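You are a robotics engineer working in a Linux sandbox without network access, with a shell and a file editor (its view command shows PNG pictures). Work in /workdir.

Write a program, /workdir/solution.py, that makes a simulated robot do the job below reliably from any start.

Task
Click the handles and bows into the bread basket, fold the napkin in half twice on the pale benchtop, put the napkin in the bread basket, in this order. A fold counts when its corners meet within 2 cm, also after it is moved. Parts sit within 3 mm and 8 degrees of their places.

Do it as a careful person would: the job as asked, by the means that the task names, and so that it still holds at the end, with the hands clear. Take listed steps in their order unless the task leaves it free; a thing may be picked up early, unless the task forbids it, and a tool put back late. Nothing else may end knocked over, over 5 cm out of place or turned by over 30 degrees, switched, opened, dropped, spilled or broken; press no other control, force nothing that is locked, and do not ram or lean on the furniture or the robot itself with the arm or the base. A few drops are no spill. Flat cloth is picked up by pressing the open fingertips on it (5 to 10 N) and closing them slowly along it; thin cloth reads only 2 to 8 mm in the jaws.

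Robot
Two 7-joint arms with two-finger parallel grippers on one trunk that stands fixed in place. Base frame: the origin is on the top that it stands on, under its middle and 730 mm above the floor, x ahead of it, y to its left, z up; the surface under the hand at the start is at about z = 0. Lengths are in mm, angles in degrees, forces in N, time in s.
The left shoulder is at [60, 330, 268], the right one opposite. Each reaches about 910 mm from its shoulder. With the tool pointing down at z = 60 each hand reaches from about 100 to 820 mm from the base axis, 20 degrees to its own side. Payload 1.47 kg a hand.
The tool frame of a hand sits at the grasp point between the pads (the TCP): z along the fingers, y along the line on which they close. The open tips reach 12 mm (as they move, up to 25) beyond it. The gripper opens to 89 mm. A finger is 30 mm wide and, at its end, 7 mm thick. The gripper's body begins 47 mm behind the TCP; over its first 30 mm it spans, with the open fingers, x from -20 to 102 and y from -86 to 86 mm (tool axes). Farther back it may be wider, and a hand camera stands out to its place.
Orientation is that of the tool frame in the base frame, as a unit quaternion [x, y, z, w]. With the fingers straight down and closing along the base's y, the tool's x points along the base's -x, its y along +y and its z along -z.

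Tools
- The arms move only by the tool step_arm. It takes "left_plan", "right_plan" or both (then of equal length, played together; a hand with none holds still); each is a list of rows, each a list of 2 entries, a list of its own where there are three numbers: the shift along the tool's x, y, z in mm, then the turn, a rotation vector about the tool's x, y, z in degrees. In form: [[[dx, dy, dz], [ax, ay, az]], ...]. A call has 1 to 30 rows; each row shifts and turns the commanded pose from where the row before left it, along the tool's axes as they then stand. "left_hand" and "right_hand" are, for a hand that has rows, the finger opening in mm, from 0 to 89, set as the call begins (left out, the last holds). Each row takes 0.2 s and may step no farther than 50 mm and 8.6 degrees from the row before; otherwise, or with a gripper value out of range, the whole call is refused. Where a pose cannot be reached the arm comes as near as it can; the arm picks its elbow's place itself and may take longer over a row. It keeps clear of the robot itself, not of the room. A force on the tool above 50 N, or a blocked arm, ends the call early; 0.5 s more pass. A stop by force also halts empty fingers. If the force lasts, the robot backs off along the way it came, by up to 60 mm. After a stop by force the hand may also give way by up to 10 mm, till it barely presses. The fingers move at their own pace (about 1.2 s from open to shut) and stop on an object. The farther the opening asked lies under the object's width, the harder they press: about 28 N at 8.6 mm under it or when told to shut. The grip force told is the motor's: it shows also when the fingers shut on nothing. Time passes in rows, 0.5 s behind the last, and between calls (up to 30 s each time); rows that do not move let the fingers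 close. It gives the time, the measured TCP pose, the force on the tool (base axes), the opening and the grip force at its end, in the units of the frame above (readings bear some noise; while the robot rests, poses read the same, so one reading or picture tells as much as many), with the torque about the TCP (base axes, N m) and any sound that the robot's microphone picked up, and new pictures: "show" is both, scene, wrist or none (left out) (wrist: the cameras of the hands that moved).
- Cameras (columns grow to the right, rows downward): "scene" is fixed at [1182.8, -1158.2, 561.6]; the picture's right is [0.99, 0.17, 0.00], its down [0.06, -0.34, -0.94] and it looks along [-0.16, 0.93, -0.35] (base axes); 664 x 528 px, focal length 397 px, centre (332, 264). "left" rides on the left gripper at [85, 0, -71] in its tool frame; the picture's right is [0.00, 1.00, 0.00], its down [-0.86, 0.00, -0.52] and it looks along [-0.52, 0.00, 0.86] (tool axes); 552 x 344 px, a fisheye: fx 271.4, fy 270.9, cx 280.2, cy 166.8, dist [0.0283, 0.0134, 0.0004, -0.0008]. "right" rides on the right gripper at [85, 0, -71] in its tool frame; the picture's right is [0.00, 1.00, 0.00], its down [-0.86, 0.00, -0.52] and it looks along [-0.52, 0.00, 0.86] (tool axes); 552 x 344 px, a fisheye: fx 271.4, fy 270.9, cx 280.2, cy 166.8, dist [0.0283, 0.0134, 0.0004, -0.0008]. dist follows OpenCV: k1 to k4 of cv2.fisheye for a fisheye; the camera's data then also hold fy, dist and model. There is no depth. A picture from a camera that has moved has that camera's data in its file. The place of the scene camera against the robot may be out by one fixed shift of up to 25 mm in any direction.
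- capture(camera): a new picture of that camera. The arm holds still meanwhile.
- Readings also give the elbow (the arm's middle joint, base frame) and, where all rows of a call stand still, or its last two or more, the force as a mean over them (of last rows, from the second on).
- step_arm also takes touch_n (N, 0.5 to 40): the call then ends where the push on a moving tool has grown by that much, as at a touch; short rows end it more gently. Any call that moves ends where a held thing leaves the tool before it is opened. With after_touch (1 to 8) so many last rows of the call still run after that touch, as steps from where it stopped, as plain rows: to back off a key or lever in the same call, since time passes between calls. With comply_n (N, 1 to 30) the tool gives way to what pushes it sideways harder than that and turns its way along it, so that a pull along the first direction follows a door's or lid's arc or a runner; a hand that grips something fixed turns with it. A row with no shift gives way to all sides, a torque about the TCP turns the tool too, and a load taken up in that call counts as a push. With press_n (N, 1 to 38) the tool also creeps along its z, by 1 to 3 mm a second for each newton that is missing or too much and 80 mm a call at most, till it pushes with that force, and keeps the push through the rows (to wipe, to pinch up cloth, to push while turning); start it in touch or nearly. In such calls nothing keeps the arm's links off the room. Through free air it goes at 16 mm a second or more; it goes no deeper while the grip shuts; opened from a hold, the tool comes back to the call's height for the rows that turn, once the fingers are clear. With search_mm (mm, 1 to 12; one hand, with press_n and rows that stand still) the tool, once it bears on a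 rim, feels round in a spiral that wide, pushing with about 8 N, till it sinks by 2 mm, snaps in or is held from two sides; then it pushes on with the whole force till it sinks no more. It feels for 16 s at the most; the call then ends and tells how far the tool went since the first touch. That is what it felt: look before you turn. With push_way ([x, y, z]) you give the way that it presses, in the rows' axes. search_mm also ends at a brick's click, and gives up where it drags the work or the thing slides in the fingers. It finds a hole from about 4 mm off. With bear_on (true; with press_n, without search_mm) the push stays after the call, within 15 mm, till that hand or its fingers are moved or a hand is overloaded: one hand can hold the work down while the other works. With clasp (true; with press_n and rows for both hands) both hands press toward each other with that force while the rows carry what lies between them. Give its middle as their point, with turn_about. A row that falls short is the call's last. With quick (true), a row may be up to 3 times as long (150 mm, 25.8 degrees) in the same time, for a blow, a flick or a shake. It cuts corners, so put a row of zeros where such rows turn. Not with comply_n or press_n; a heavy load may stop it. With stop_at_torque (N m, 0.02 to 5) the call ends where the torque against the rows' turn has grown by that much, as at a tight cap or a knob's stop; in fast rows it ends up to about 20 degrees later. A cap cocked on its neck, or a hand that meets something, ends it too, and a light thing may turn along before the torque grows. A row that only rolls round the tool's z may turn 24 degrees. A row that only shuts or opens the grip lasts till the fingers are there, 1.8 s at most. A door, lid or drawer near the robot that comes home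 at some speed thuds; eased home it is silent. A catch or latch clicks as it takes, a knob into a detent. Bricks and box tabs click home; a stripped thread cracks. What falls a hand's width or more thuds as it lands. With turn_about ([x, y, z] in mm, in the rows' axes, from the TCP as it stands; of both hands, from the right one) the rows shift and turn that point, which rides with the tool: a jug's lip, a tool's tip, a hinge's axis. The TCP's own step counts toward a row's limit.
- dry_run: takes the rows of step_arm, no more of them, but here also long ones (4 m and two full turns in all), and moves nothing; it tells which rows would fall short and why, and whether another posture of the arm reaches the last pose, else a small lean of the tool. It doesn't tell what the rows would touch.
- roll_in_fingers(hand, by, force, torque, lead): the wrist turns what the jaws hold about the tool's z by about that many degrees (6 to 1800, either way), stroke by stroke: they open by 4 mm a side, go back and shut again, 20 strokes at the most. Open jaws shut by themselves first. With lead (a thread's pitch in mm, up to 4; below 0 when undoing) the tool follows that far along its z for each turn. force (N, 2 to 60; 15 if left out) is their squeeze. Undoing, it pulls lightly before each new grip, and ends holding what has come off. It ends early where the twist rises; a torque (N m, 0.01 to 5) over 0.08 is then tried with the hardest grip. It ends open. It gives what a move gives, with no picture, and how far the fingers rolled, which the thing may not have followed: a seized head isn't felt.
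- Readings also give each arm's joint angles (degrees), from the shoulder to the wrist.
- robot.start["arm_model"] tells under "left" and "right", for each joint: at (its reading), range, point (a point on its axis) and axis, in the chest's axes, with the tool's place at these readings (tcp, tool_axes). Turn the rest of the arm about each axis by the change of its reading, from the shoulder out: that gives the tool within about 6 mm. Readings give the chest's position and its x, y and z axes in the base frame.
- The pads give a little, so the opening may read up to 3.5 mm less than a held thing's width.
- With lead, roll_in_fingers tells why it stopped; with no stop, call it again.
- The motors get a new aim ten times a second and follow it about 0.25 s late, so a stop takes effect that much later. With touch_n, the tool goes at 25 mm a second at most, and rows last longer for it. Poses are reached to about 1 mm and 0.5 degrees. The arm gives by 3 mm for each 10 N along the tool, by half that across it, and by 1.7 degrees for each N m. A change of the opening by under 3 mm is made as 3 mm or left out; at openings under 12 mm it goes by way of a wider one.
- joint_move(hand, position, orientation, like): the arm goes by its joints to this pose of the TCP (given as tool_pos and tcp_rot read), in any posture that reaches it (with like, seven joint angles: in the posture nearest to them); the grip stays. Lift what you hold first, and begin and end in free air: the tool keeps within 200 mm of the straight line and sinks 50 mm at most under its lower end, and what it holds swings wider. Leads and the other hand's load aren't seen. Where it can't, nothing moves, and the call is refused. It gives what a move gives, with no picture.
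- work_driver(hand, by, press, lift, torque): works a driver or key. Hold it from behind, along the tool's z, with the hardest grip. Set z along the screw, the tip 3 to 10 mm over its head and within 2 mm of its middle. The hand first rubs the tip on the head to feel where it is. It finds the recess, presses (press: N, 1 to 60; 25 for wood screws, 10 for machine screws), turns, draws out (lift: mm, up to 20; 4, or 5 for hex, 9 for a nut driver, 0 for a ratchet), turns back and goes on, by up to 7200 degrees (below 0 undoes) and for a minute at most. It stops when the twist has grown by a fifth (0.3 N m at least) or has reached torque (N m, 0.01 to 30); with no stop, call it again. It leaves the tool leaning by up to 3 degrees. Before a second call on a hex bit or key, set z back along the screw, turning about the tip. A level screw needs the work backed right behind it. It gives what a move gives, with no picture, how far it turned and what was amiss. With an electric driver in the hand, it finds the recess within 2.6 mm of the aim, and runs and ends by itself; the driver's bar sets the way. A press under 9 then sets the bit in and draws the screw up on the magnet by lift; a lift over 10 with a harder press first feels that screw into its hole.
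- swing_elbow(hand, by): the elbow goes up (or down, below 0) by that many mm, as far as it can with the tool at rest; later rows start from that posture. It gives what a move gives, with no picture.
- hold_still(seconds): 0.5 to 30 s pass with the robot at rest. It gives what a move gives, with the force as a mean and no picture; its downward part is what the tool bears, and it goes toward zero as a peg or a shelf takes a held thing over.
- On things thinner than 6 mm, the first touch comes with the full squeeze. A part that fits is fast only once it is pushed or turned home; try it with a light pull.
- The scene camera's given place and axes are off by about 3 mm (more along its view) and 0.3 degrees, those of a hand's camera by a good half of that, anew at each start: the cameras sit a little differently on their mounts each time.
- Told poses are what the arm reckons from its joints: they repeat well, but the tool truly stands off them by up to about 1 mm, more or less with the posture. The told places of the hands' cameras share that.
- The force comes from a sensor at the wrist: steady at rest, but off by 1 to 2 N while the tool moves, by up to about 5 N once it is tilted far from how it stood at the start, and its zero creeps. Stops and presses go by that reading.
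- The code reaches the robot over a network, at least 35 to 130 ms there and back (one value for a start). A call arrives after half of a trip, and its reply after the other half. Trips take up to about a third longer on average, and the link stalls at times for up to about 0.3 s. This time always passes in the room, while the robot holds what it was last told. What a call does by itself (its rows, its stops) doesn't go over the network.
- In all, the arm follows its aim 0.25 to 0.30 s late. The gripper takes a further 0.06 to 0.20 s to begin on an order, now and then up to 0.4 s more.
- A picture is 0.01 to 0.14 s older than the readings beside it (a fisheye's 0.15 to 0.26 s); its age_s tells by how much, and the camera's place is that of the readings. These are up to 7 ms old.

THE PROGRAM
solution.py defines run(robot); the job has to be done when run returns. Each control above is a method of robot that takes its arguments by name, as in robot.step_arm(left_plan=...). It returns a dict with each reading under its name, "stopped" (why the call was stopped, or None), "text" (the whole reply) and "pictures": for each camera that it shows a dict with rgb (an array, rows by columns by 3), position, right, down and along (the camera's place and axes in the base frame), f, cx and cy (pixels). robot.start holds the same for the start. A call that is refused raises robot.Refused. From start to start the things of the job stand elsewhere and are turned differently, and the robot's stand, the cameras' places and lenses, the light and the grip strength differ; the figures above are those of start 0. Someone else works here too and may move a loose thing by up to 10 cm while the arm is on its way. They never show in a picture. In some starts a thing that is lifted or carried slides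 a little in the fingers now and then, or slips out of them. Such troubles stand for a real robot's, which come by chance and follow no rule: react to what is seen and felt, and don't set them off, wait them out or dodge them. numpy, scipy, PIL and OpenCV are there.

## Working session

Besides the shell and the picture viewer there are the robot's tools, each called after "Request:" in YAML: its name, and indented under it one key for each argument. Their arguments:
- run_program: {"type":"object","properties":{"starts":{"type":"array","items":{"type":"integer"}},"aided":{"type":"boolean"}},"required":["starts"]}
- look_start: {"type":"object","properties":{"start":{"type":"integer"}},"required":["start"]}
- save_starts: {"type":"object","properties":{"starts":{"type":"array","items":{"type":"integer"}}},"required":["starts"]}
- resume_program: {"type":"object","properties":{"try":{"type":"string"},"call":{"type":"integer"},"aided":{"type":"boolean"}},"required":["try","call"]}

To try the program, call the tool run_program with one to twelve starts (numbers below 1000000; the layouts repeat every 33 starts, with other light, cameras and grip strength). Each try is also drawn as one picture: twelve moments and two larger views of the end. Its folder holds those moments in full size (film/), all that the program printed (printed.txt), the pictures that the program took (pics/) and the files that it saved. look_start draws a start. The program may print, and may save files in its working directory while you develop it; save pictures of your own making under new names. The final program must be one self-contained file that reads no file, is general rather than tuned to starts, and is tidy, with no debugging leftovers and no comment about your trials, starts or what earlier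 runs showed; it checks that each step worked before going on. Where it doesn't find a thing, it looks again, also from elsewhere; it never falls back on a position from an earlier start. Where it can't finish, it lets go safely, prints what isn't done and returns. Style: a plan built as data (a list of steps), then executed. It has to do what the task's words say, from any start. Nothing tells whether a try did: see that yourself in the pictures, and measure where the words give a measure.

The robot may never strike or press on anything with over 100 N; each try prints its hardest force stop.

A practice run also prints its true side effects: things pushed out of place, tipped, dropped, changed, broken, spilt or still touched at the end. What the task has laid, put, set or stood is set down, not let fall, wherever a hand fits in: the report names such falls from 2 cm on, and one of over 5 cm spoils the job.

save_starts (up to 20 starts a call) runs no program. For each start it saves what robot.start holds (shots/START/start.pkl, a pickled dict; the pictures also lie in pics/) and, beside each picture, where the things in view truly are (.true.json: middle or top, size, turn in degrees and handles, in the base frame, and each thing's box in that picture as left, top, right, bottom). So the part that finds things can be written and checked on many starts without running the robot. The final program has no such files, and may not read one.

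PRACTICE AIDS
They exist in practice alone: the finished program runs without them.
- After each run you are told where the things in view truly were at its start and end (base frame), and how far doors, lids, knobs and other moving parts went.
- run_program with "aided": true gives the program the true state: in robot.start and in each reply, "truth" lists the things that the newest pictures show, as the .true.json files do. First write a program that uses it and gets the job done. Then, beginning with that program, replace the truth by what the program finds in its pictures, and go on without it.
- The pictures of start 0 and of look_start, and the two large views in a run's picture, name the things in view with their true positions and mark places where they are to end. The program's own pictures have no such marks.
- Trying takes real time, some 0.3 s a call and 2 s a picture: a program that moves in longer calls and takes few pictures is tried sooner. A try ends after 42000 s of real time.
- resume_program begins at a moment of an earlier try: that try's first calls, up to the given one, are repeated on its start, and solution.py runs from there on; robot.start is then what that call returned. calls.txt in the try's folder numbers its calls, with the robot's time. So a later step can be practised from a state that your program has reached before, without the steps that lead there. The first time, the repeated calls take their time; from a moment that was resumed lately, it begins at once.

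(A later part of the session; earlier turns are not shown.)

```bash
cd /workdir && ls && wc -l src/*.py dev/*.py && cat mk.sh && cat src/a_head.py src/b_geom.py
```

```text
__pycache__
cam.py
dev
last.sh
lp.sh
mk.sh
mont.py
pics
pio.py
runs
shots
solution.py
src
start0
tab.py
v
x2.sh
    14 src/a_head.py
   108 src/b_geom.py
   347 src/c_arm.py
    98 src/d_view.py
   129 src/e_napsee.py
    86 src/f_things.py
    97 src/g_bow.py
   156 src/h_scene.py
   238 src/k_parts.py
   369 src/m_napkin.py
    42 src/x_steps.py
    29 dev/c1.py
    24 dev/c2.py
    23 dev/c3.py
    49 dev/cl.py
    70 dev/dbg.py
    20 dev/e1.py
    21 dev/e2.py
    14 dev/e3.py
    15 dev/e4.py
    20 dev/e5.py
    23 dev/e6.py
     6 dev/ed.py
    14 dev/f1.py
    20 dev/f2.py
    10 dev/f3.py
    15 dev/f4.py
    13 dev/f5.py
    32 dev/g1.py
     5 dev/g2.py
    28 dev/g3.py
     8 dev/g4.py
    21 dev/h1.py
    14 dev/h2.py
     5 dev/h3.py
    10 dev/h4.py
    17 dev/h5.py
    18 dev/h6.py
    31 dev/h7.py
     5 dev/h8.py
    24 dev/hx.py
    31 dev/i1.py
     2 dev/i2.py
    71 dev/i3.py
    96 dev/kin.py
    81 dev/lib0.py
    29 dev/m1.py
    29 dev/m2.py
    28 dev/m3.py
    34 dev/mk_mock.py
    37 dev/mock.py
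    23 dev/nlog.py
    18 dev/off.py
   372 dev/old_napkin.py
   331 dev/old_napkin2.py
   369 dev/old_napkin3.py
   379 dev/old_napkin4.py
    33 dev/ts.py
    12 dev/va.py
     7 dev/vb.py
     8 dev/vc.py
    17 dev/vh.py
     4 dev/vp.py
     5 dev/vz.py
  4304 total
#!/bin/bash
cd /workdir; cat src/[a-y]_*.py "$@" > solution.py; python3 -m py_compile solution.py
"""Clicks the handles and bows into the bread basket, folds the napkin twice and lays it in.

Lengths are in mm, angles in degrees, forces in N; places are in the robot's base frame.
"""
import contextlib
import functools
import itertools
from typing import Callable, NamedTuple

import cv2
import numpy as np
from scipy import cluster, ndimage, optimize
from scipy.spatial.transform import Rotation

# ---------------------------------------------------------------- geometry

UP = np.array([0.0, 0.0, 1.0])


class Setback(Exception):
    """A try at a step went wrong; the step may be tried again."""


def unit(v):
    v = np.asarray(v, float)
    return v / (np.linalg.norm(v, axis=-1, keepdims=True) + 1e-12)


def norm(v):
    return np.linalg.norm(v, axis=-1)


def way(yaw):
    """The level unit vector of a heading."""
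    return np.array([np.cos(np.radians(yaw)), np.sin(np.radians(yaw)), 0.0])


def heading(v):
    return float(np.degrees(np.arctan2(v[1], v[0])))


def wrap(angle, period=360.0):
    return (angle + period / 2) % period - period / 2


def at_height(p, z):
    return np.array([p[0], p[1], z], float)


def apart(a, b):
    """The level distance between points."""
    return norm(np.asarray(a)[..., :2] - np.asarray(b)[..., :2])


def turn(vector):
    """The matrix of a rotation vector in degrees."""
    return cv2.Rodrigues(np.radians(np.asarray(vector, float)))[0]


def turn_of(matrix):
    return Rotation.from_matrix(matrix).as_rotvec(degrees=True)


def pointing(yaw, lean=0.0):
    """Tool axes with the fingers down, the camera looking toward yaw and the tips leaning that way."""
    return turn([0, 0, yaw]) @ turn([0, 180 - lean, 0])


class Pose(NamedTuple):
    p: np.ndarray
    R: np.ndarray

    def shifted(self, by):
        return Pose(self.p + by, self.R)

    def lifted_to(self, z):
        return Pose(at_height(self.p, z), self.R)

    def to_base(self, points):
        return self.p + np.asarray(points, float) @ self.R.T

    def to_own(self, points):
        return (np.asarray(points, float) - self.p) @ self.R

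    def carrying(self, other):
        """The pose, in the base frame, of what has the pose other in this frame."""
        return Pose(self.to_base(other.p), self.R @ other.R)

    def inverse(self):
        return Pose(-self.p @ self.R, self.R.T)


def level(p, yaw):
    return Pose(np.asarray(p, float), turn([0, 0, yaw]))


def turned(pose, vector):
    """The pose turned about its own axes."""
    return Pose(pose.p, pose.R @ turn(vector))


def tilt(vector):
    """The angle between a unit vector and the upright."""
    return float(np.degrees(np.arccos(np.clip(vector[2], -1, 1))))


def cheapest(options):
    """Options, given with their costs, in the order of these; without those of endless cost."""
    return sorted((option for option in options if np.isfinite(option[0])), key=lambda option: option[0])


def best_first(rough, refine):
    """Yields what refine makes of rough options, with the costs, cheapest first, refining no more than is needed."""
    rough, ready = cheapest(rough), []
    while rough or ready:
        if rough and (not ready or rough[0][0] + 2 < ready[0][0]):
            cost, option = rough.pop(0)
            ready = cheapest(ready + [(cost + more, refined) for more, refined in refine(option)])
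        else:
            yield ready.pop(0)
```

```bash
cd /workdir && cat src/c_arm.py
```

```text
# ---------------------------------------------------------------- arms

STILL = [[0, 0, 0], [0, 0, 0]]
WIDE = 89                 # the full opening
WRIST = 247               # from the TCP back to the wrist's last bend
TRAVEL_Z = 190            # height of the TCP above which nothing on the bench is in the way
LOW_TRAVEL_Z = 150        # the same where the arm can't get that high
BENCH_DEPTH = 800
WALL_GAP = 90             # what joints keep from the wall behind the bench
SIGHT = 18                # how far the middle of a hand's clear view leans from the fingers' way
PARK_YAW = {"left": -15, "right": 200}      # from the bench's length
POST = np.array([[0, 0, 30, 55], [0, 0, 100, 55]] + [[-0.27 * z, 0, 100 + z, 45] for z in range(75, 500, 75)])
HAND = np.array([[0, 0, -110, 42], [0, 45, -65, 25], [0, -45, -65, 25], [78, 0, -80, 38], [0, 0, 0, 25]])


def between(*poses):
    """The poses with others put in between, so that no step is long."""
    steps = [poses[0]]
    for a, b in zip(poses, poses[1:]):
        spin = turn_of(a.R.T @ b.R)
        count = int(max(norm(b.p - a.p) / 130, norm(spin) / 50)) + 1
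        steps += [Pose(a.p + (b.p - a.p) * i / count, a.R @ turn(spin * i / count)) for i in range(1, count)] + [b]
    return steps


def gap(balls, others):
    """The least room between two sets of balls, given as rows of x, y, z and radius."""
    return (norm(balls[:, None, :3] - others[:, :3]) - balls[:, None, 3] - others[:, 3]).min()


def cylinder(radius, *heights):
    return np.array([radius * way(angle) + z * UP for angle in range(0, 360, 30) for z in heights])


def in_a_row(*shifts):
    return [(shift, 0) for shift in shifts]


def tip_depth(opening):
    """How far the fingertips reach beyond the TCP."""
    return float(np.interp(opening, [0, 15, 30, 45, 55, 70, 89], [24.6, 25.4, 25, 23.7, 22.1, 18.9, 12.6]))


@functools.cache
def hand_points(opening):
    """Points on the hand's outside in the tool frame, from the fingertips back to the wrist."""
    half, tip = opening / 2, tip_depth(opening)
    edge = [(15, half, tip), (15, half + 7.5, tip), (15, half + 7.5, tip - 8), (15, half + 8, tip - 16), (15, half + 9, tip - 26),
            (15, half + 12, tip - 37), (15, half + 19, tip - 46), (15, half + 28, tip - 58),
            (20, 56 + opening / 3, -47), (20, 25, -47), (20, 56 + opening / 3, -80)]
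    fingers = [(x * a, y * b, z) for x, y, z in edge for a in (-1, -0.5, 0, 0.5, 1) for b in (-1, 1)]
    camera = [(x, y, z) for x in (45, 60, 75, 90, 102) for y in (-22, 0, 22) for z in (-47, -90)]
    return np.vstack([fingers, camera, cylinder(42, -100, -125, -150, -175, -200)])


class Box(NamedTuple):
    pose: Pose
    half: tuple

    def distance(self, points):
        beyond = np.abs(self.pose.to_own(points)) - self.half
        return norm(np.maximum(beyond, 0)) + np.minimum(beyond.max(-1), 0)


def room(pose, opening, boxes):
    """How far the hand keeps from some boxes."""
    points = pose.to_base(hand_points(opening))
    return min((box.distance(points).min() for box in boxes if apart(box.pose.p, pose.p) < 400), default=np.inf)


class Arm:
    """The readings and the kinematics of one arm."""

    def __init__(self, rig, name, model, chest):
        self.rig, self.name, self.side = rig, name, 1 if name == "left" else -1
        self.parked = self.stays = False      # stays: it holds something where it is while the other arm works
        self.mount = level([0, 0, 0], 0)      # where its camera truly sits, in the camera's told frame
        self.rest, self.limits = np.radians(model["at"]), np.radians(model["range"])
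        self.points, self.axes = chest.to_base(model["point"]), unit(model["axis"]) @ chest.R.T
        self.tool = chest.carrying(Pose(model["tcp"], Rotation.from_matrix(np.transpose(model["tool_axes"])).as_matrix()))
        self.base, self.sense = at_height(self.points[0], 0), np.sign(self.axes[0, 2])

    def read(self, what):
        return self.rig.reply[f"{self.name}_{what}"]

    @property
    def pose(self):
        return Pose(np.array(self.read("tool_pos")), Rotation.from_quat(self.read("tcp_rot")).as_matrix())

    @property
    def opening(self):
        return self.read("opening")

    @property
    def joints(self):
        return np.radians(self.read("joint angles"))

    @property
    def force(self):
        return np.array(self.rig.reply.get(f"{self.name}_mean force") or self.read("ft_force"))

    def chain(self, q):
        """The tool's pose and the joints' points and axes at these joint angles (radians)."""
        R, t, points, axes = np.eye(3), np.zeros(3), np.empty((7, 3)), np.empty((7, 3))
        for i, vector in enumerate(self.axes * (q - self.rest)[:, None]):
            points[i], axes[i] = R @ self.points[i] + t, R @ self.axes[i]
            R = R @ cv2.Rodrigues(vector)[0]
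            t = points[i] - R @ self.points[i]
        return Pose(t, R).carrying(self.tool), points, axes

    def balls(self, q):
        """Balls that stand for the arm, from its foot to its hand."""
        tool, points, _ = self.chain(q)
        shoulder, elbow, wrist = points[1], points[3], points[4]
        centres = [self.base + 40 * UP, self.base + 150 * UP, shoulder, (shoulder + elbow) / 2, elbow,
                   (2 * elbow + wrist) / 3, (elbow + 2 * wrist) / 3, wrist, points[6], *tool.to_base(HAND[:, :3])]
        return np.c_[centres, [78, 78, 100, 125, 110, 55, 55, 55, 55, *HAND[:, 3]]]

    def solve(self, pose, q):
        """The joint angles that lead from q to a pose; None where it is out of reach that way."""
        low, high = self.limits[:, 0] + 0.1, self.limits[:, 1] - 0.1
        low[3] = 0.6
        for _ in range(20):
            tool, points, axes = self.chain(q)
            error = np.r_[pose.p - tool.p, 200 * cv2.Rodrigues(pose.R @ tool.R.T)[0].ravel()]
            if np.abs(error).max() < 1:
                return q
            ease = np.array([1, 1, 0.3, 1, 1, 1, 1])
            for _ in range(2):
                J = np.vstack([np.cross(axes, tool.p - points).T, 200 * axes.T]) * ease
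                step = ease * (J.T @ np.linalg.solve(J @ J.T + 100 * np.eye(6), error))
                ease = ease * ~((q <= low) & (step < 0) | (q >= high) & (step > 0))
            q = np.clip(q + step / max(1, np.abs(step).max() / 0.6), low, high)
        return None

    def seeds(self, pose):
        """Rough postures for a pose, elbow up: the wrist as usual and, close by, turned over."""
        wrist = pose.p - WRIST * pose.R[:, 2] - self.base
        roll = heading(wrist) - heading(pose.R[:, 1]) - 90
        yield np.radians([self.sense * heading(wrist), 5, 0, 105, 0, 65, self.sense * wrap(roll)])
        for side in (1, -1) if norm(wrist[:2]) < 300 else ():
            yield np.radians([self.sense * heading(wrist), -20, 0, 150, 160 * side, -50,
                              self.sense * wrap(roll + 180) + 15 * side])

    def posture(self, *poses):
        """The strain of going through these poses in the easiest posture, and the joint angles at each."""
        best = np.inf, None
        for q in self.seeds(poses[0]):
            path, stops = [], []
            for pose in between(*poses):
                q = self.solve(pose, q)
                if q is None or not self.rig.is_clear(self, q):
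                    break
                path.append(q)
                stops += [q] * any(pose is given for given in poses)
            else:
                d = np.abs(np.degrees(path))
                strain = (((d[:, 3] - 100) / 52) ** 4 + (d[:, 2] / 50) ** 2 + (d[:, 4] / 100) ** 2
                          + (np.maximum(0, 35 - d[:, 5]) / 15) ** 2 + (d[:, 6] / 135) ** 4).max()
                if strain < best[0]:
                    best = strain, stops
        return best

    def strain(self, *poses):
        return self.posture(*poses)[0]

    def above(self, *poses):
        """The pose in free air from which the hand comes down to these poses."""
        first = poses[0]
        over = first.lifted_to(max(first.p[2], TRAVEL_Z))
        return over if np.isfinite(self.strain(over, *poses)) else first.lifted_to(max(first.p[2], LOW_TRAVEL_Z))

    def easiest(self, p, yaw):
        """The pose at a place with the tips leant outward or inward as far as eases the arm."""
        across = np.cross(unit(at_height(p, 0) - self.base), UP)
        poses = {lean: Pose(p, turn(lean * across) @ pointing(yaw)) for lean in (0, 14, 28, 42, -14, -28)}
        return poses[min(poses, key=lambda lean: self.strain(poses[lean]) + (lean / 25) ** 2)]


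class Rig:
    """Moves the two arms and keeps the newest readings."""

    def __init__(self, robot):
        self.robot, self.reply, self.bench = robot, robot.start, None
        self.boxes, self.snapped = [], False      # what stands on the bench; whether a click has been heard
        chest = Pose(np.array(robot.start["chest position"]), np.transpose(robot.start["chest axes"]))
        self.arms = [Arm(self, name, robot.start["arm_model"][name], chest) for name in ("left", "right")]

    def other(self, arm):
        return self.arms[1 - self.arms.index(arm)]

    def call(self, control, **args):
        try:
            self.reply = getattr(self.robot, control)(**args)
        except self.robot.Refused as refusal:
            raise Setback(f"{control} was refused: {refusal}") from None
        self.snapped |= "heard: snap" in self.reply["text"]
        return self.reply

    def is_clear(self, arm, q):
        """Whether a posture keeps off the bench, the wall, the arms' feet and the post between them."""
        balls = arm.balls(q)
        if self.bench is not None and self.bench.to_own(balls[4:, :3])[:, 1].max() > BENCH_DEPTH - WALL_GAP:
            return False
        low = balls[4:9][balls[4:9, 2] - balls[4:9, 3] < 110]
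        if len(low) and min([(low[:, 2] - low[:, 3]).min()] + [(box.distance(low[:, :3]) - low[:, 3]).min() for box in self.boxes]) < 15:
            return False
        other = self.other(arm)
        if other.stays and gap(balls[2:], other.balls(other.joints)[2:]) < 10:
            return False
        foot = balls[:3] + np.r_[other.base - arm.base, 0]
        return gap(balls[4:], np.vstack([POST, foot])) > 0 and gap(balls[7:], balls[:3] - [0, 0, 0, 10]) > 0

    def strain(self, paths):
        """The strain of taking one arm or both along their poses, in step."""
        total, shapes = 0, []
        for arm, poses in paths.items():
            strain, stops = arm.posture(*poses)
            if stops is None:
                return np.inf
            total += strain
            shapes.append([arm.balls(q) for q in stops])
        least = min(map(gap, *shapes)) if len(shapes) == 2 else np.inf
        return total + (max(0, 25 - least) / 15) ** 2 if least > -5 else np.inf

    def rows(self, paths, stride, swing):
        """The rows that take each arm along its poses, all arms in step."""
        plans = {arm: [] for arm in paths}
        now = {arm: arm.pose for arm in paths}
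        for goals in zip(*paths.values()):
            legs = {arm: (goal.p - now[arm].p, turn_of(now[arm].R.T @ goal.R)) for arm, goal in zip(paths, goals)}
            count = max(int(max(norm(shift) / stride, norm(spin) / swing)) + 1 for shift, spin in legs.values())
            for (arm, (shift, spin)), goal in zip(legs.items(), goals):
                for i in range(count):
                    own = shift @ now[arm].R @ turn(spin * i / count)
                    plans[arm].append([(own / count).tolist(), (spin / count).tolist()])
                now[arm] = goal
        return plans

    def play(self, plans, opening=None, **options):
        """Runs rows; tells why they were stopped, if they were."""
        for first in range(0, max(map(len, plans.values())), 30):
            args = {f"{arm.name}_plan": rows[first:first + 30] for arm, rows in plans.items()}
            if opening is not None:
                args.update({f"{arm.name}_hand": float(opening) for arm in plans})
            for arm in plans:
                arm.parked = False
            if self.call("step_arm", **args, **options)["stopped"]:
                break
        return self.reply["stopped"]

    def glide_all(self, paths, stride=35, swing=8, **options):
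        plans = self.rows(paths, stride, swing)
        return self.play({arm: rows + [STILL] for arm, rows in plans.items()}, **options)

    def glide(self, arm, *poses, **options):
        return self.glide_all({arm: poses}, **options)

    def reach(self, arm, *poses, **options):
        """Glides through free air and makes sure that the tool arrives."""
        stopped = self.glide(arm, *poses, **options)
        if not stopped and norm(arm.pose.p - poses[-1].p) > 1.2:
            stopped = self.glide(arm, poses[-1])
        if stopped or norm(arm.pose.p - poses[-1].p) > 5:
            raise Setback(f"the {arm.name} hand did not get to its place: {stopped or 'out of reach'}")

    def wait(self, arm, rows=1, **options):
        return self.play({arm: [STILL] * rows}, **options)

    def can_glide(self, paths):
        plans = self.rows(paths, 4000, 360)
        text = self.robot.dry_run(**{f"{arm.name}_plan": rows for arm, rows in plans.items()})["text"]
        return "fall short" not in text

    def rise(self, arm):
        """Takes the hand straight up, clear of all that stands on the bench."""
        if arm.pose.p[2] < LOW_TRAVEL_Z - 5:
            self.glide(arm, arm.above(arm.pose))

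    def swing_to(self, arm, pose, *onward):
        """Goes by the joints to a pose in free air, in a posture that suits the onward poses too."""
        stops = arm.posture(pose, *onward)[1]
        if stops is None:
            raise Setback(f"the {arm.name} hand can't reach {pose.p.round()}")
        self.rise(arm)
        other = self.other(arm)
        if min(gap(arm.balls(q)[2:], other.balls(other.joints)[2:]) for q in np.linspace(arm.joints, stops[0], 12)[1:]) < -10:
            raise Setback(f"the {other.name} arm is in the way")
        arm.parked = False
        self.call("joint_move", hand=arm.name, position=pose.p.tolist(),
                  orientation=Rotation.from_matrix(pose.R).as_quat().tolist(), like=np.degrees(stops[0]).tolist())
        if self.reply["stopped"] or norm(arm.pose.p - pose.p) > 10:
            raise Setback(f"the {arm.name} arm was held up: {self.reply['stopped']}")

    def park(self, arm):
        """Swings the arm out along the bench, away from the work."""
        if not arm.parked and not arm.stays:
            yaw = heading(self.bench.R[:, 0]) + PARK_YAW[arm.name]
            self.swing_to(arm, Pose(arm.base + 590 * way(yaw) + 280 * UP, pointing(yaw + 180)))
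            arm.parked = True

    def travel(self, arm, *poses):
        """Brings the hand over the first of some poses, at a height where it touches nothing."""
        self.park(self.other(arm))
        self.swing_to(arm, arm.above(*poses), *poses)

    def try_travel(self, arm, *poses, onward=()):
        """Travels, if the arm can and then also gets through the poses; tells whether it did."""
        try:
            self.park(self.other(arm))
            stays, self.other(arm).stays = self.other(arm).stays, False
            try:
                self.swing_to(arm, arm.above(*poses), *poses, *onward)
            finally:
                self.other(arm).stays = stays
        except Setback:
            return False
        return self.can_glide({arm: poses})

    def see(self, arm):
        return View(self.robot.capture(camera=arm.name)["pictures"][arm.name], arm.opening, arm.mount)

    def look(self, target, distance, shifts=((0, 0),), arms=None, yaws=range(0, 360, 30), slants=(0, 15, 30)):
        """Views of a target from the easiest pose, with the camera shifted sideways and ahead by each of some amounts."""
        options = []
        for arm, yaw, slant in itertools.product(arms or self.arms, yaws, slants):
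            R = pointing(yaw, slant - SIGHT)
            eye = target + distance * (np.cos(np.radians(slant)) * UP - np.sin(np.radians(slant)) * way(yaw))
            poses = [Pose(eye - R @ CAMERA.p + aside * R[:, 1] + ahead * way(yaw), R) for aside, ahead in shifts]
            if min(room(pose, 0, self.boxes) for pose in poses) < 20:
                continue
            moving = 0.3 * (arm.parked and not self.other(arm).parked) + norm(turn_of(arm.pose.R.T @ R)) / 600
            options.append((arm.strain(*poses) + abs(slant - slants[0]) / 25 + moving, arm, poses))
        for cost, arm, poses in sorted(options, key=lambda option: option[0])[:6]:
            if np.isfinite(cost):
                try:
                    self.travel(arm, *poses)
                    views = []
                    for pose in poses:
                        self.reach(arm, pose, opening=0)
                        views.append(self.see(arm))
                    return views
                except Setback:
                    continue
        raise Setback(f"no hand can look at {target.round()}")
```

```bash
cd /workdir && cat src/k_parts.py && cat /tmp/a.py
```

```text
# ---------------------------------------------------------------- handling the handles and bows

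MOST_LEAN = 63            # of the hand
RESTS = (66, 90, 180)     # the tilts at which a bow lies still on the bench: on its peg, on its side, on its back
CLICK_PUSH = 38


def lying(p, yaw, roll):
    """The pose of a bow that lies on the bench."""
    R = turn([0, 0, yaw]) @ turn([roll, 0, 0])
    return Pose(at_height(p, 1.5 - (BOW @ R[2]).min()), R)


class PartsWork:
    """Takes the handles and bows to their seats and clicks them in."""

    def __init__(self, scene):
        self.scene, self.rig = scene, scene.rig
        self.arm = self.held = self.kind = None      # the hand that holds a part, and the part's pose in its tool frame
        self.last_seen = []

    # ---- planning

    def awkwardness(self, kind, pose, floor=1):
        """The cost of the hand's lean at a pose; endless where it would touch something, open or shut on a part."""
        lean = tilt(-pose.R[:, 2])
        if lean > MOST_LEAN or any(pose.to_base(hand_points(opening))[:, 2].min() < floor or room(pose, opening, self.rig.boxes) < 1.5
                                   for opening in (kind.width, kind.opening)):
            return np.inf
        return (lean / 35) ** 2

    def grips(self, kind, part):
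        """The poses in which a hand can close on a part, with their costs."""
        pitch = np.degrees(np.arcsin(part.R[2, 0]))
        levelled = turn(pitch * unit(np.cross(UP, part.R[:, 0]))) @ part.R
        for frame, more in [(part.R, 0)] + [(levelled, 3 + abs(pitch) / 3)] * int(abs(pitch) > 6):
            for flip, roll in itertools.product((0, 180), range(-kind.most_roll, kind.most_roll + 1, 10)):
                R = frame @ turn([0, 0, flip]) @ turn([roll, 0, 0]) @ pointing(90)
                for aside, back, cost in kind.holds if tilt(-R[:, 2]) < MOST_LEAN else ():
                    pose = Pose(part.to_base(kind.grip) - R @ [aside, 0, tip_depth(kind.width) - back], R)
                    yield more + cost, pose

    def puts(self, kind, held, target):
        """The hand's poses that bring a held part to a target, with their costs."""
        poses = [turned(target, [0, 0, flip]).carrying(held.inverse()) for flip in (0, 180)]
        return cheapest((self.awkwardness(kind, pose, -1), pose) for pose in poses)

    def strain(self, arm, pose):
        return arm.strain(pose.lifted_to(LOW_TRAVEL_Z), pose)

    def transfer(self, kind, grips, part, target):
        """The cost of the handiest way to take a part to a target in one grip, with the arm and that grip."""
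        def with_arms(option):
            return [(self.strain(arm, option[0]) + self.strain(arm, option[1]), (arm, option[0])) for arm in self.rig.arms]

        rough = cheapest((cost + more, (grip, put)) for cost, grip in grips
                         for more, put in self.puts(kind, grip.inverse().carrying(part), target))
        return next(best_first(rough[:40], with_arms), (np.inf, None))

    def free_grips(self, kind, part):
        return cheapest((cost + self.awkwardness(kind, pose), pose) for cost, pose in self.grips(kind, part))

    def stages(self, *arms):
        """Yields poses in which to lay a bow on a free part of the bench that suits some arms."""
        spots = self.rig.bench.to_base([(u, depth, 0) for u in range(-520, 521, 40) for depth in range(70, 400, 40)])
        free = np.min([box.distance(spots) for box in self.rig.boxes], 0)
        costs = sum((apart(spots, arm.base) / 100 - 4.7) ** 2 for arm in arms) + (np.maximum(0, 150 - free) / 50) ** 2
        chosen = []
        for spot in spots[np.argsort(costs)][np.sort(costs) < 12]:
            if len(chosen) < 3 and all(apart(spot, other) > 100 for other in chosen):
                chosen.append(spot)
        for spot, roll, yaw in itertools.product(chosen, RESTS, range(0, 360, 45)):
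            yield lying(spot, yaw, roll)

    def plan(self, kind, part, seat):
        """The arm, the grip and the target for the next move of a part: its seat, else a better pose on the bench."""
        self.scene.mark(without=part)
        goal = self.scene.basket.carrying(seat.place)
        grips = self.free_grips(kind, part)
        options = [(*self.transfer(kind, grips, part, goal), goal)]
        if options[0][0] > 14 and kind is TWINE_BOW:
            arms = [min(self.rig.arms, key=lambda arm: min([np.inf] + [self.strain(arm, pose) for _, pose in poses[:12]]))
                    for poses in (grips, self.free_grips(kind, goal))]
            for stage in self.stages(*arms):
                cost, way = self.transfer(kind, grips, part, stage)
                if cost + 6 < min(option[0] for option in options):
                    onward = self.transfer(kind, self.free_grips(kind, stage), stage, goal)[0]
                    options.append((cost + 6 + min(onward, 40 + tilt(stage.R[:, 2]) / 3), way, stage))
        if not cheapest(options):
            raise Setback(f"no hand gets at the {kind.name}")
        return cheapest(options)[0]

    # ---- moves

    def approach(self, arm, pose, back, beyond=0, **options):
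        """Comes up to a pose against the way of back, feeling for the last stretch; gives how far short it stopped."""
        rig = self.rig
        start = pose.shifted(25 * back)
        if not rig.try_travel(arm, start, pose):
            raise Setback(f"the {arm.name} arm can't get there")
        rig.reach(arm, start.shifted(35 * UP), **options)
        if not rig.glide(arm, start, stride=5, touch_n=6):
            rig.reach(arm, start)
            rig.glide(arm, pose.shifted(-beyond * back), stride=3, touch_n=3)
        return (arm.pose.p - pose.p) @ back

    def take(self, kind, arm, grip, part):
        rig = self.rig
        if self.approach(arm, grip, -grip.R[:, 2], opening=kind.opening) > 4:
            raise Setback(f"the fingers met something on their way to the {kind.name}")
        rig.wait(arm, 1, opening=0)
        self.arm, self.kind, self.held = arm, kind, arm.pose.inverse().carrying(part)
        self.check_held()

    def lift(self):
        """Lifts the held part; a bow is looked at to tell how it sits in the fingers."""
        arm = self.arm
        self.rig.glide(arm, arm.pose.shifted(20 * UP), stride=5)
        self.rig.rise(arm)
        self.check_held()

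    def check_held(self):
        if abs(self.arm.opening - self.kind.width) > 2 + self.kind.width / 8:
            raise Setback(f"the {self.kind.name} is not in the fingers")

    def measure(self):
        """Looks how the bow sits in the fingers."""
        tool, view = self.arm.pose, self.rig.see(self.arm)
        bow = tool.carrying(self.held)
        for spreads in ((0.5, 2, 2, 10, 8, 3), (0.3, 1, 1, 5, 3, 2)):
            bow, match = fit_bow([BowSight(view, bow.p)], bow, spreads, 200)
        if match < 200:
            raise Setback("the bow is not seen in the fingers")
        self.held = tool.inverse().carrying(bow)

    def put_pose(self, target):
        options = cheapest((cost + self.strain(self.arm, pose), pose) for cost, pose in self.puts(self.kind, self.held, target))
        return options[0][1] if options else None

    def release(self):
        arm, kind, rig = self.arm, self.kind, self.rig
        for _ in range(3):
            rig.wait(arm, 2, opening=kind.opening)
            if arm.opening > kind.opening - 4:
                break
        self.arm = None
        rig.glide(arm, arm.pose.shifted(25 * UP), stride=8)
        rig.rise(arm)

    def lay(self, *targets):
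        """Sets the held bow down in the first of some poses that the hand can bring it to."""
        for target in itertools.chain(targets, self.stages(self.arm)):
            pose = self.put_pose(target)
            if pose is not None:
                self.approach(self.arm, pose, UP, beyond=4)
                self.release()
                self.scene.bows.append(target)
                return target
        raise Setback("there is no place to set the bow down")

    def insert(self, seat):
        """Brings the held part over its seat as that stands now, and feels its pegs into the holes."""
        scene, rig, arm = self.scene, self.rig, self.arm
        pose = self.put_pose(scene.basket.carrying(seat.place))
        if pose is not None:
            views = scene.find_basket(arms=[arm], yaws=[heading(pose.R[:, 1]) - 90])
            self.check_held()
            if seat.kind is TWINE_BOW:
                self.measure()
            pose = self.put_pose(scene.basket.carrying(seat.place))
        if pose is None:
            raise Setback(f"the {arm.name} hand can't bring the {seat.name} to its seat")
        rig.snapped = False
        short = self.approach(arm, pose, UP, beyond=1)
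        if 3 < short < PEG_LENGTH + 5:
            rig.wait(arm, 2, press_n=12, search_mm=5, push_way=(-UP @ arm.pose.R).tolist())
        self.check_held()
        if abs(arm.pose.p[2] - pose.p[2]) > 4.5:
            raise Setback(f"the {seat.name} does not go into its holes")
        scene.filled.append(seat)

    def press(self):
        """Pushes the held part home, giving way sideways so that it can't jam, and eases off again."""
        rig, arm = self.rig, self.arm
        down = (-UP @ arm.pose.R).tolist()
        for _ in range(2):
            if not rig.snapped:
                rig.wait(arm, 15, press_n=CLICK_PUSH, comply_n=2, push_way=down)
        rig.wait(arm, 5, press_n=2, comply_n=1, push_way=down)

    # ---- steps

    def fetch(self, seat):
        """Takes up a part in a grip in which it can go into its seat; a bow is set down and taken anew as often as that needs."""
        scene = self.scene
        if seat.kind is HANDLE:
            _, (arm, grip), _ = self.plan(HANDLE, scene.board.carrying(scene.racked[0]), seat)
            scene.find_board(arms=[arm])
            part = scene.board.carrying(scene.racked[0])
            _, (arm, grip), _ = self.plan(HANDLE, part, seat)
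            self.take(HANDLE, arm, grip, part)
            scene.racked.pop(0)
            return self.lift()
        bow = None
        for _ in range(4):
            scene.find_bows(*self.last_seen)
            bow = bow or min(scene.bows, key=lambda bow: tilt(bow.R[:, 2]))
            self.last_seen = [bow.p]
            scene.look_at_bows(bow.p, 200)
            bow = min(scene.bows, key=lambda seen: norm(seen.p - bow.p), default=None)
            if bow is None or apart(bow.p, self.last_seen[0]) > 50:
                continue
            _, (arm, grip), target = self.plan(TWINE_BOW, bow, seat)
            scene.bows = [other for other in scene.bows if other is not bow]
            self.take(TWINE_BOW, arm, grip, bow)
            self.lift()
            self.measure()
            if target.p[2] > RIM_Z and self.put_pose(target) is not None:
                return
            bow = self.lay(*[target] * int(target.p[2] < RIM_Z))
        raise Setback("the bow could not be turned peg down")

    def click_in(self, seat):
        self.fetch(seat)
        self.insert(seat)
        self.press()
        self.release()
        self.scene.mark()

    def check_clicked(self, seat):
        if not self.rig.snapped:
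            raise Setback(f"the {seat.name} has not clicked")

    def put_down(self):
        if self.arm:
            self.release()


exec(open('/workdir/dev/mock.py').read())
import sys
def truebow(t,sign=1):
    R=turn([0,0,t['yaw']])@turn([t['tilt']*sign,0,0]); return Pose(np.array(t['centre'])+R@[0,0,9.5],R)
for n in map(int,sys.argv[1:]):
    m,rig,ts=mock(n); sc=Scene(rig); sc.board,sc.basket=ts.board,ts.basket; sc.heap=Box(rig.bench.carrying(level([0,320,0],0)),(60,160,40))
    sc.bows=[truebow(t) for t in find(m.T,'twine bow')]; W=PartsWork(sc); s=f'{n}:'; t0=time.time()
    for seat in SEATS:
        part=sc.board.carrying(sc.racked[0]) if seat.kind is HANDLE else min(sc.bows,key=lambda b:tilt(b.R[:,2]))
        s+=f' | {seat.name[0]}{seat.kind.name[0]} t{tilt(part.R[:,2]):.0f}'
        for k in range(3):
            try: c,(arm,grip),target=W.plan(seat.kind,part,seat)
            except Setback as e: s+=' FAIL'; break
            W.arm,W.kind,W.held=arm,seat.kind,grip.inverse().carrying(part); put=W.put_pose(target); lam=lambda P:tilt(-P.R[:,2])*np.sign(-P.R[2,0])
            sc.bows=[b for b in sc.bows if b is not part]
            s+=f' {arm.name[0]}({lam(grip):.0f},{lam(put):.0f};{W.held.p[0]:.0f},{24-W.held.p[2]:.0f})c{c:.0f}'
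            if target.p[2]>40: break
            part=target; s+=f'>t{tilt(part.R[:,2]):.0f}@{rig.bench.to_own(part.p)[:2].round().astype(int).tolist()}'
        sc.bows=[b for b in sc.bows if b is not part]
        if seat.kind is HANDLE: sc.racked.pop(0)
        sc.filled.append(seat)
    print(s.replace(', ',','),'%.0fs'%(time.time()-t0),flush=True)
```

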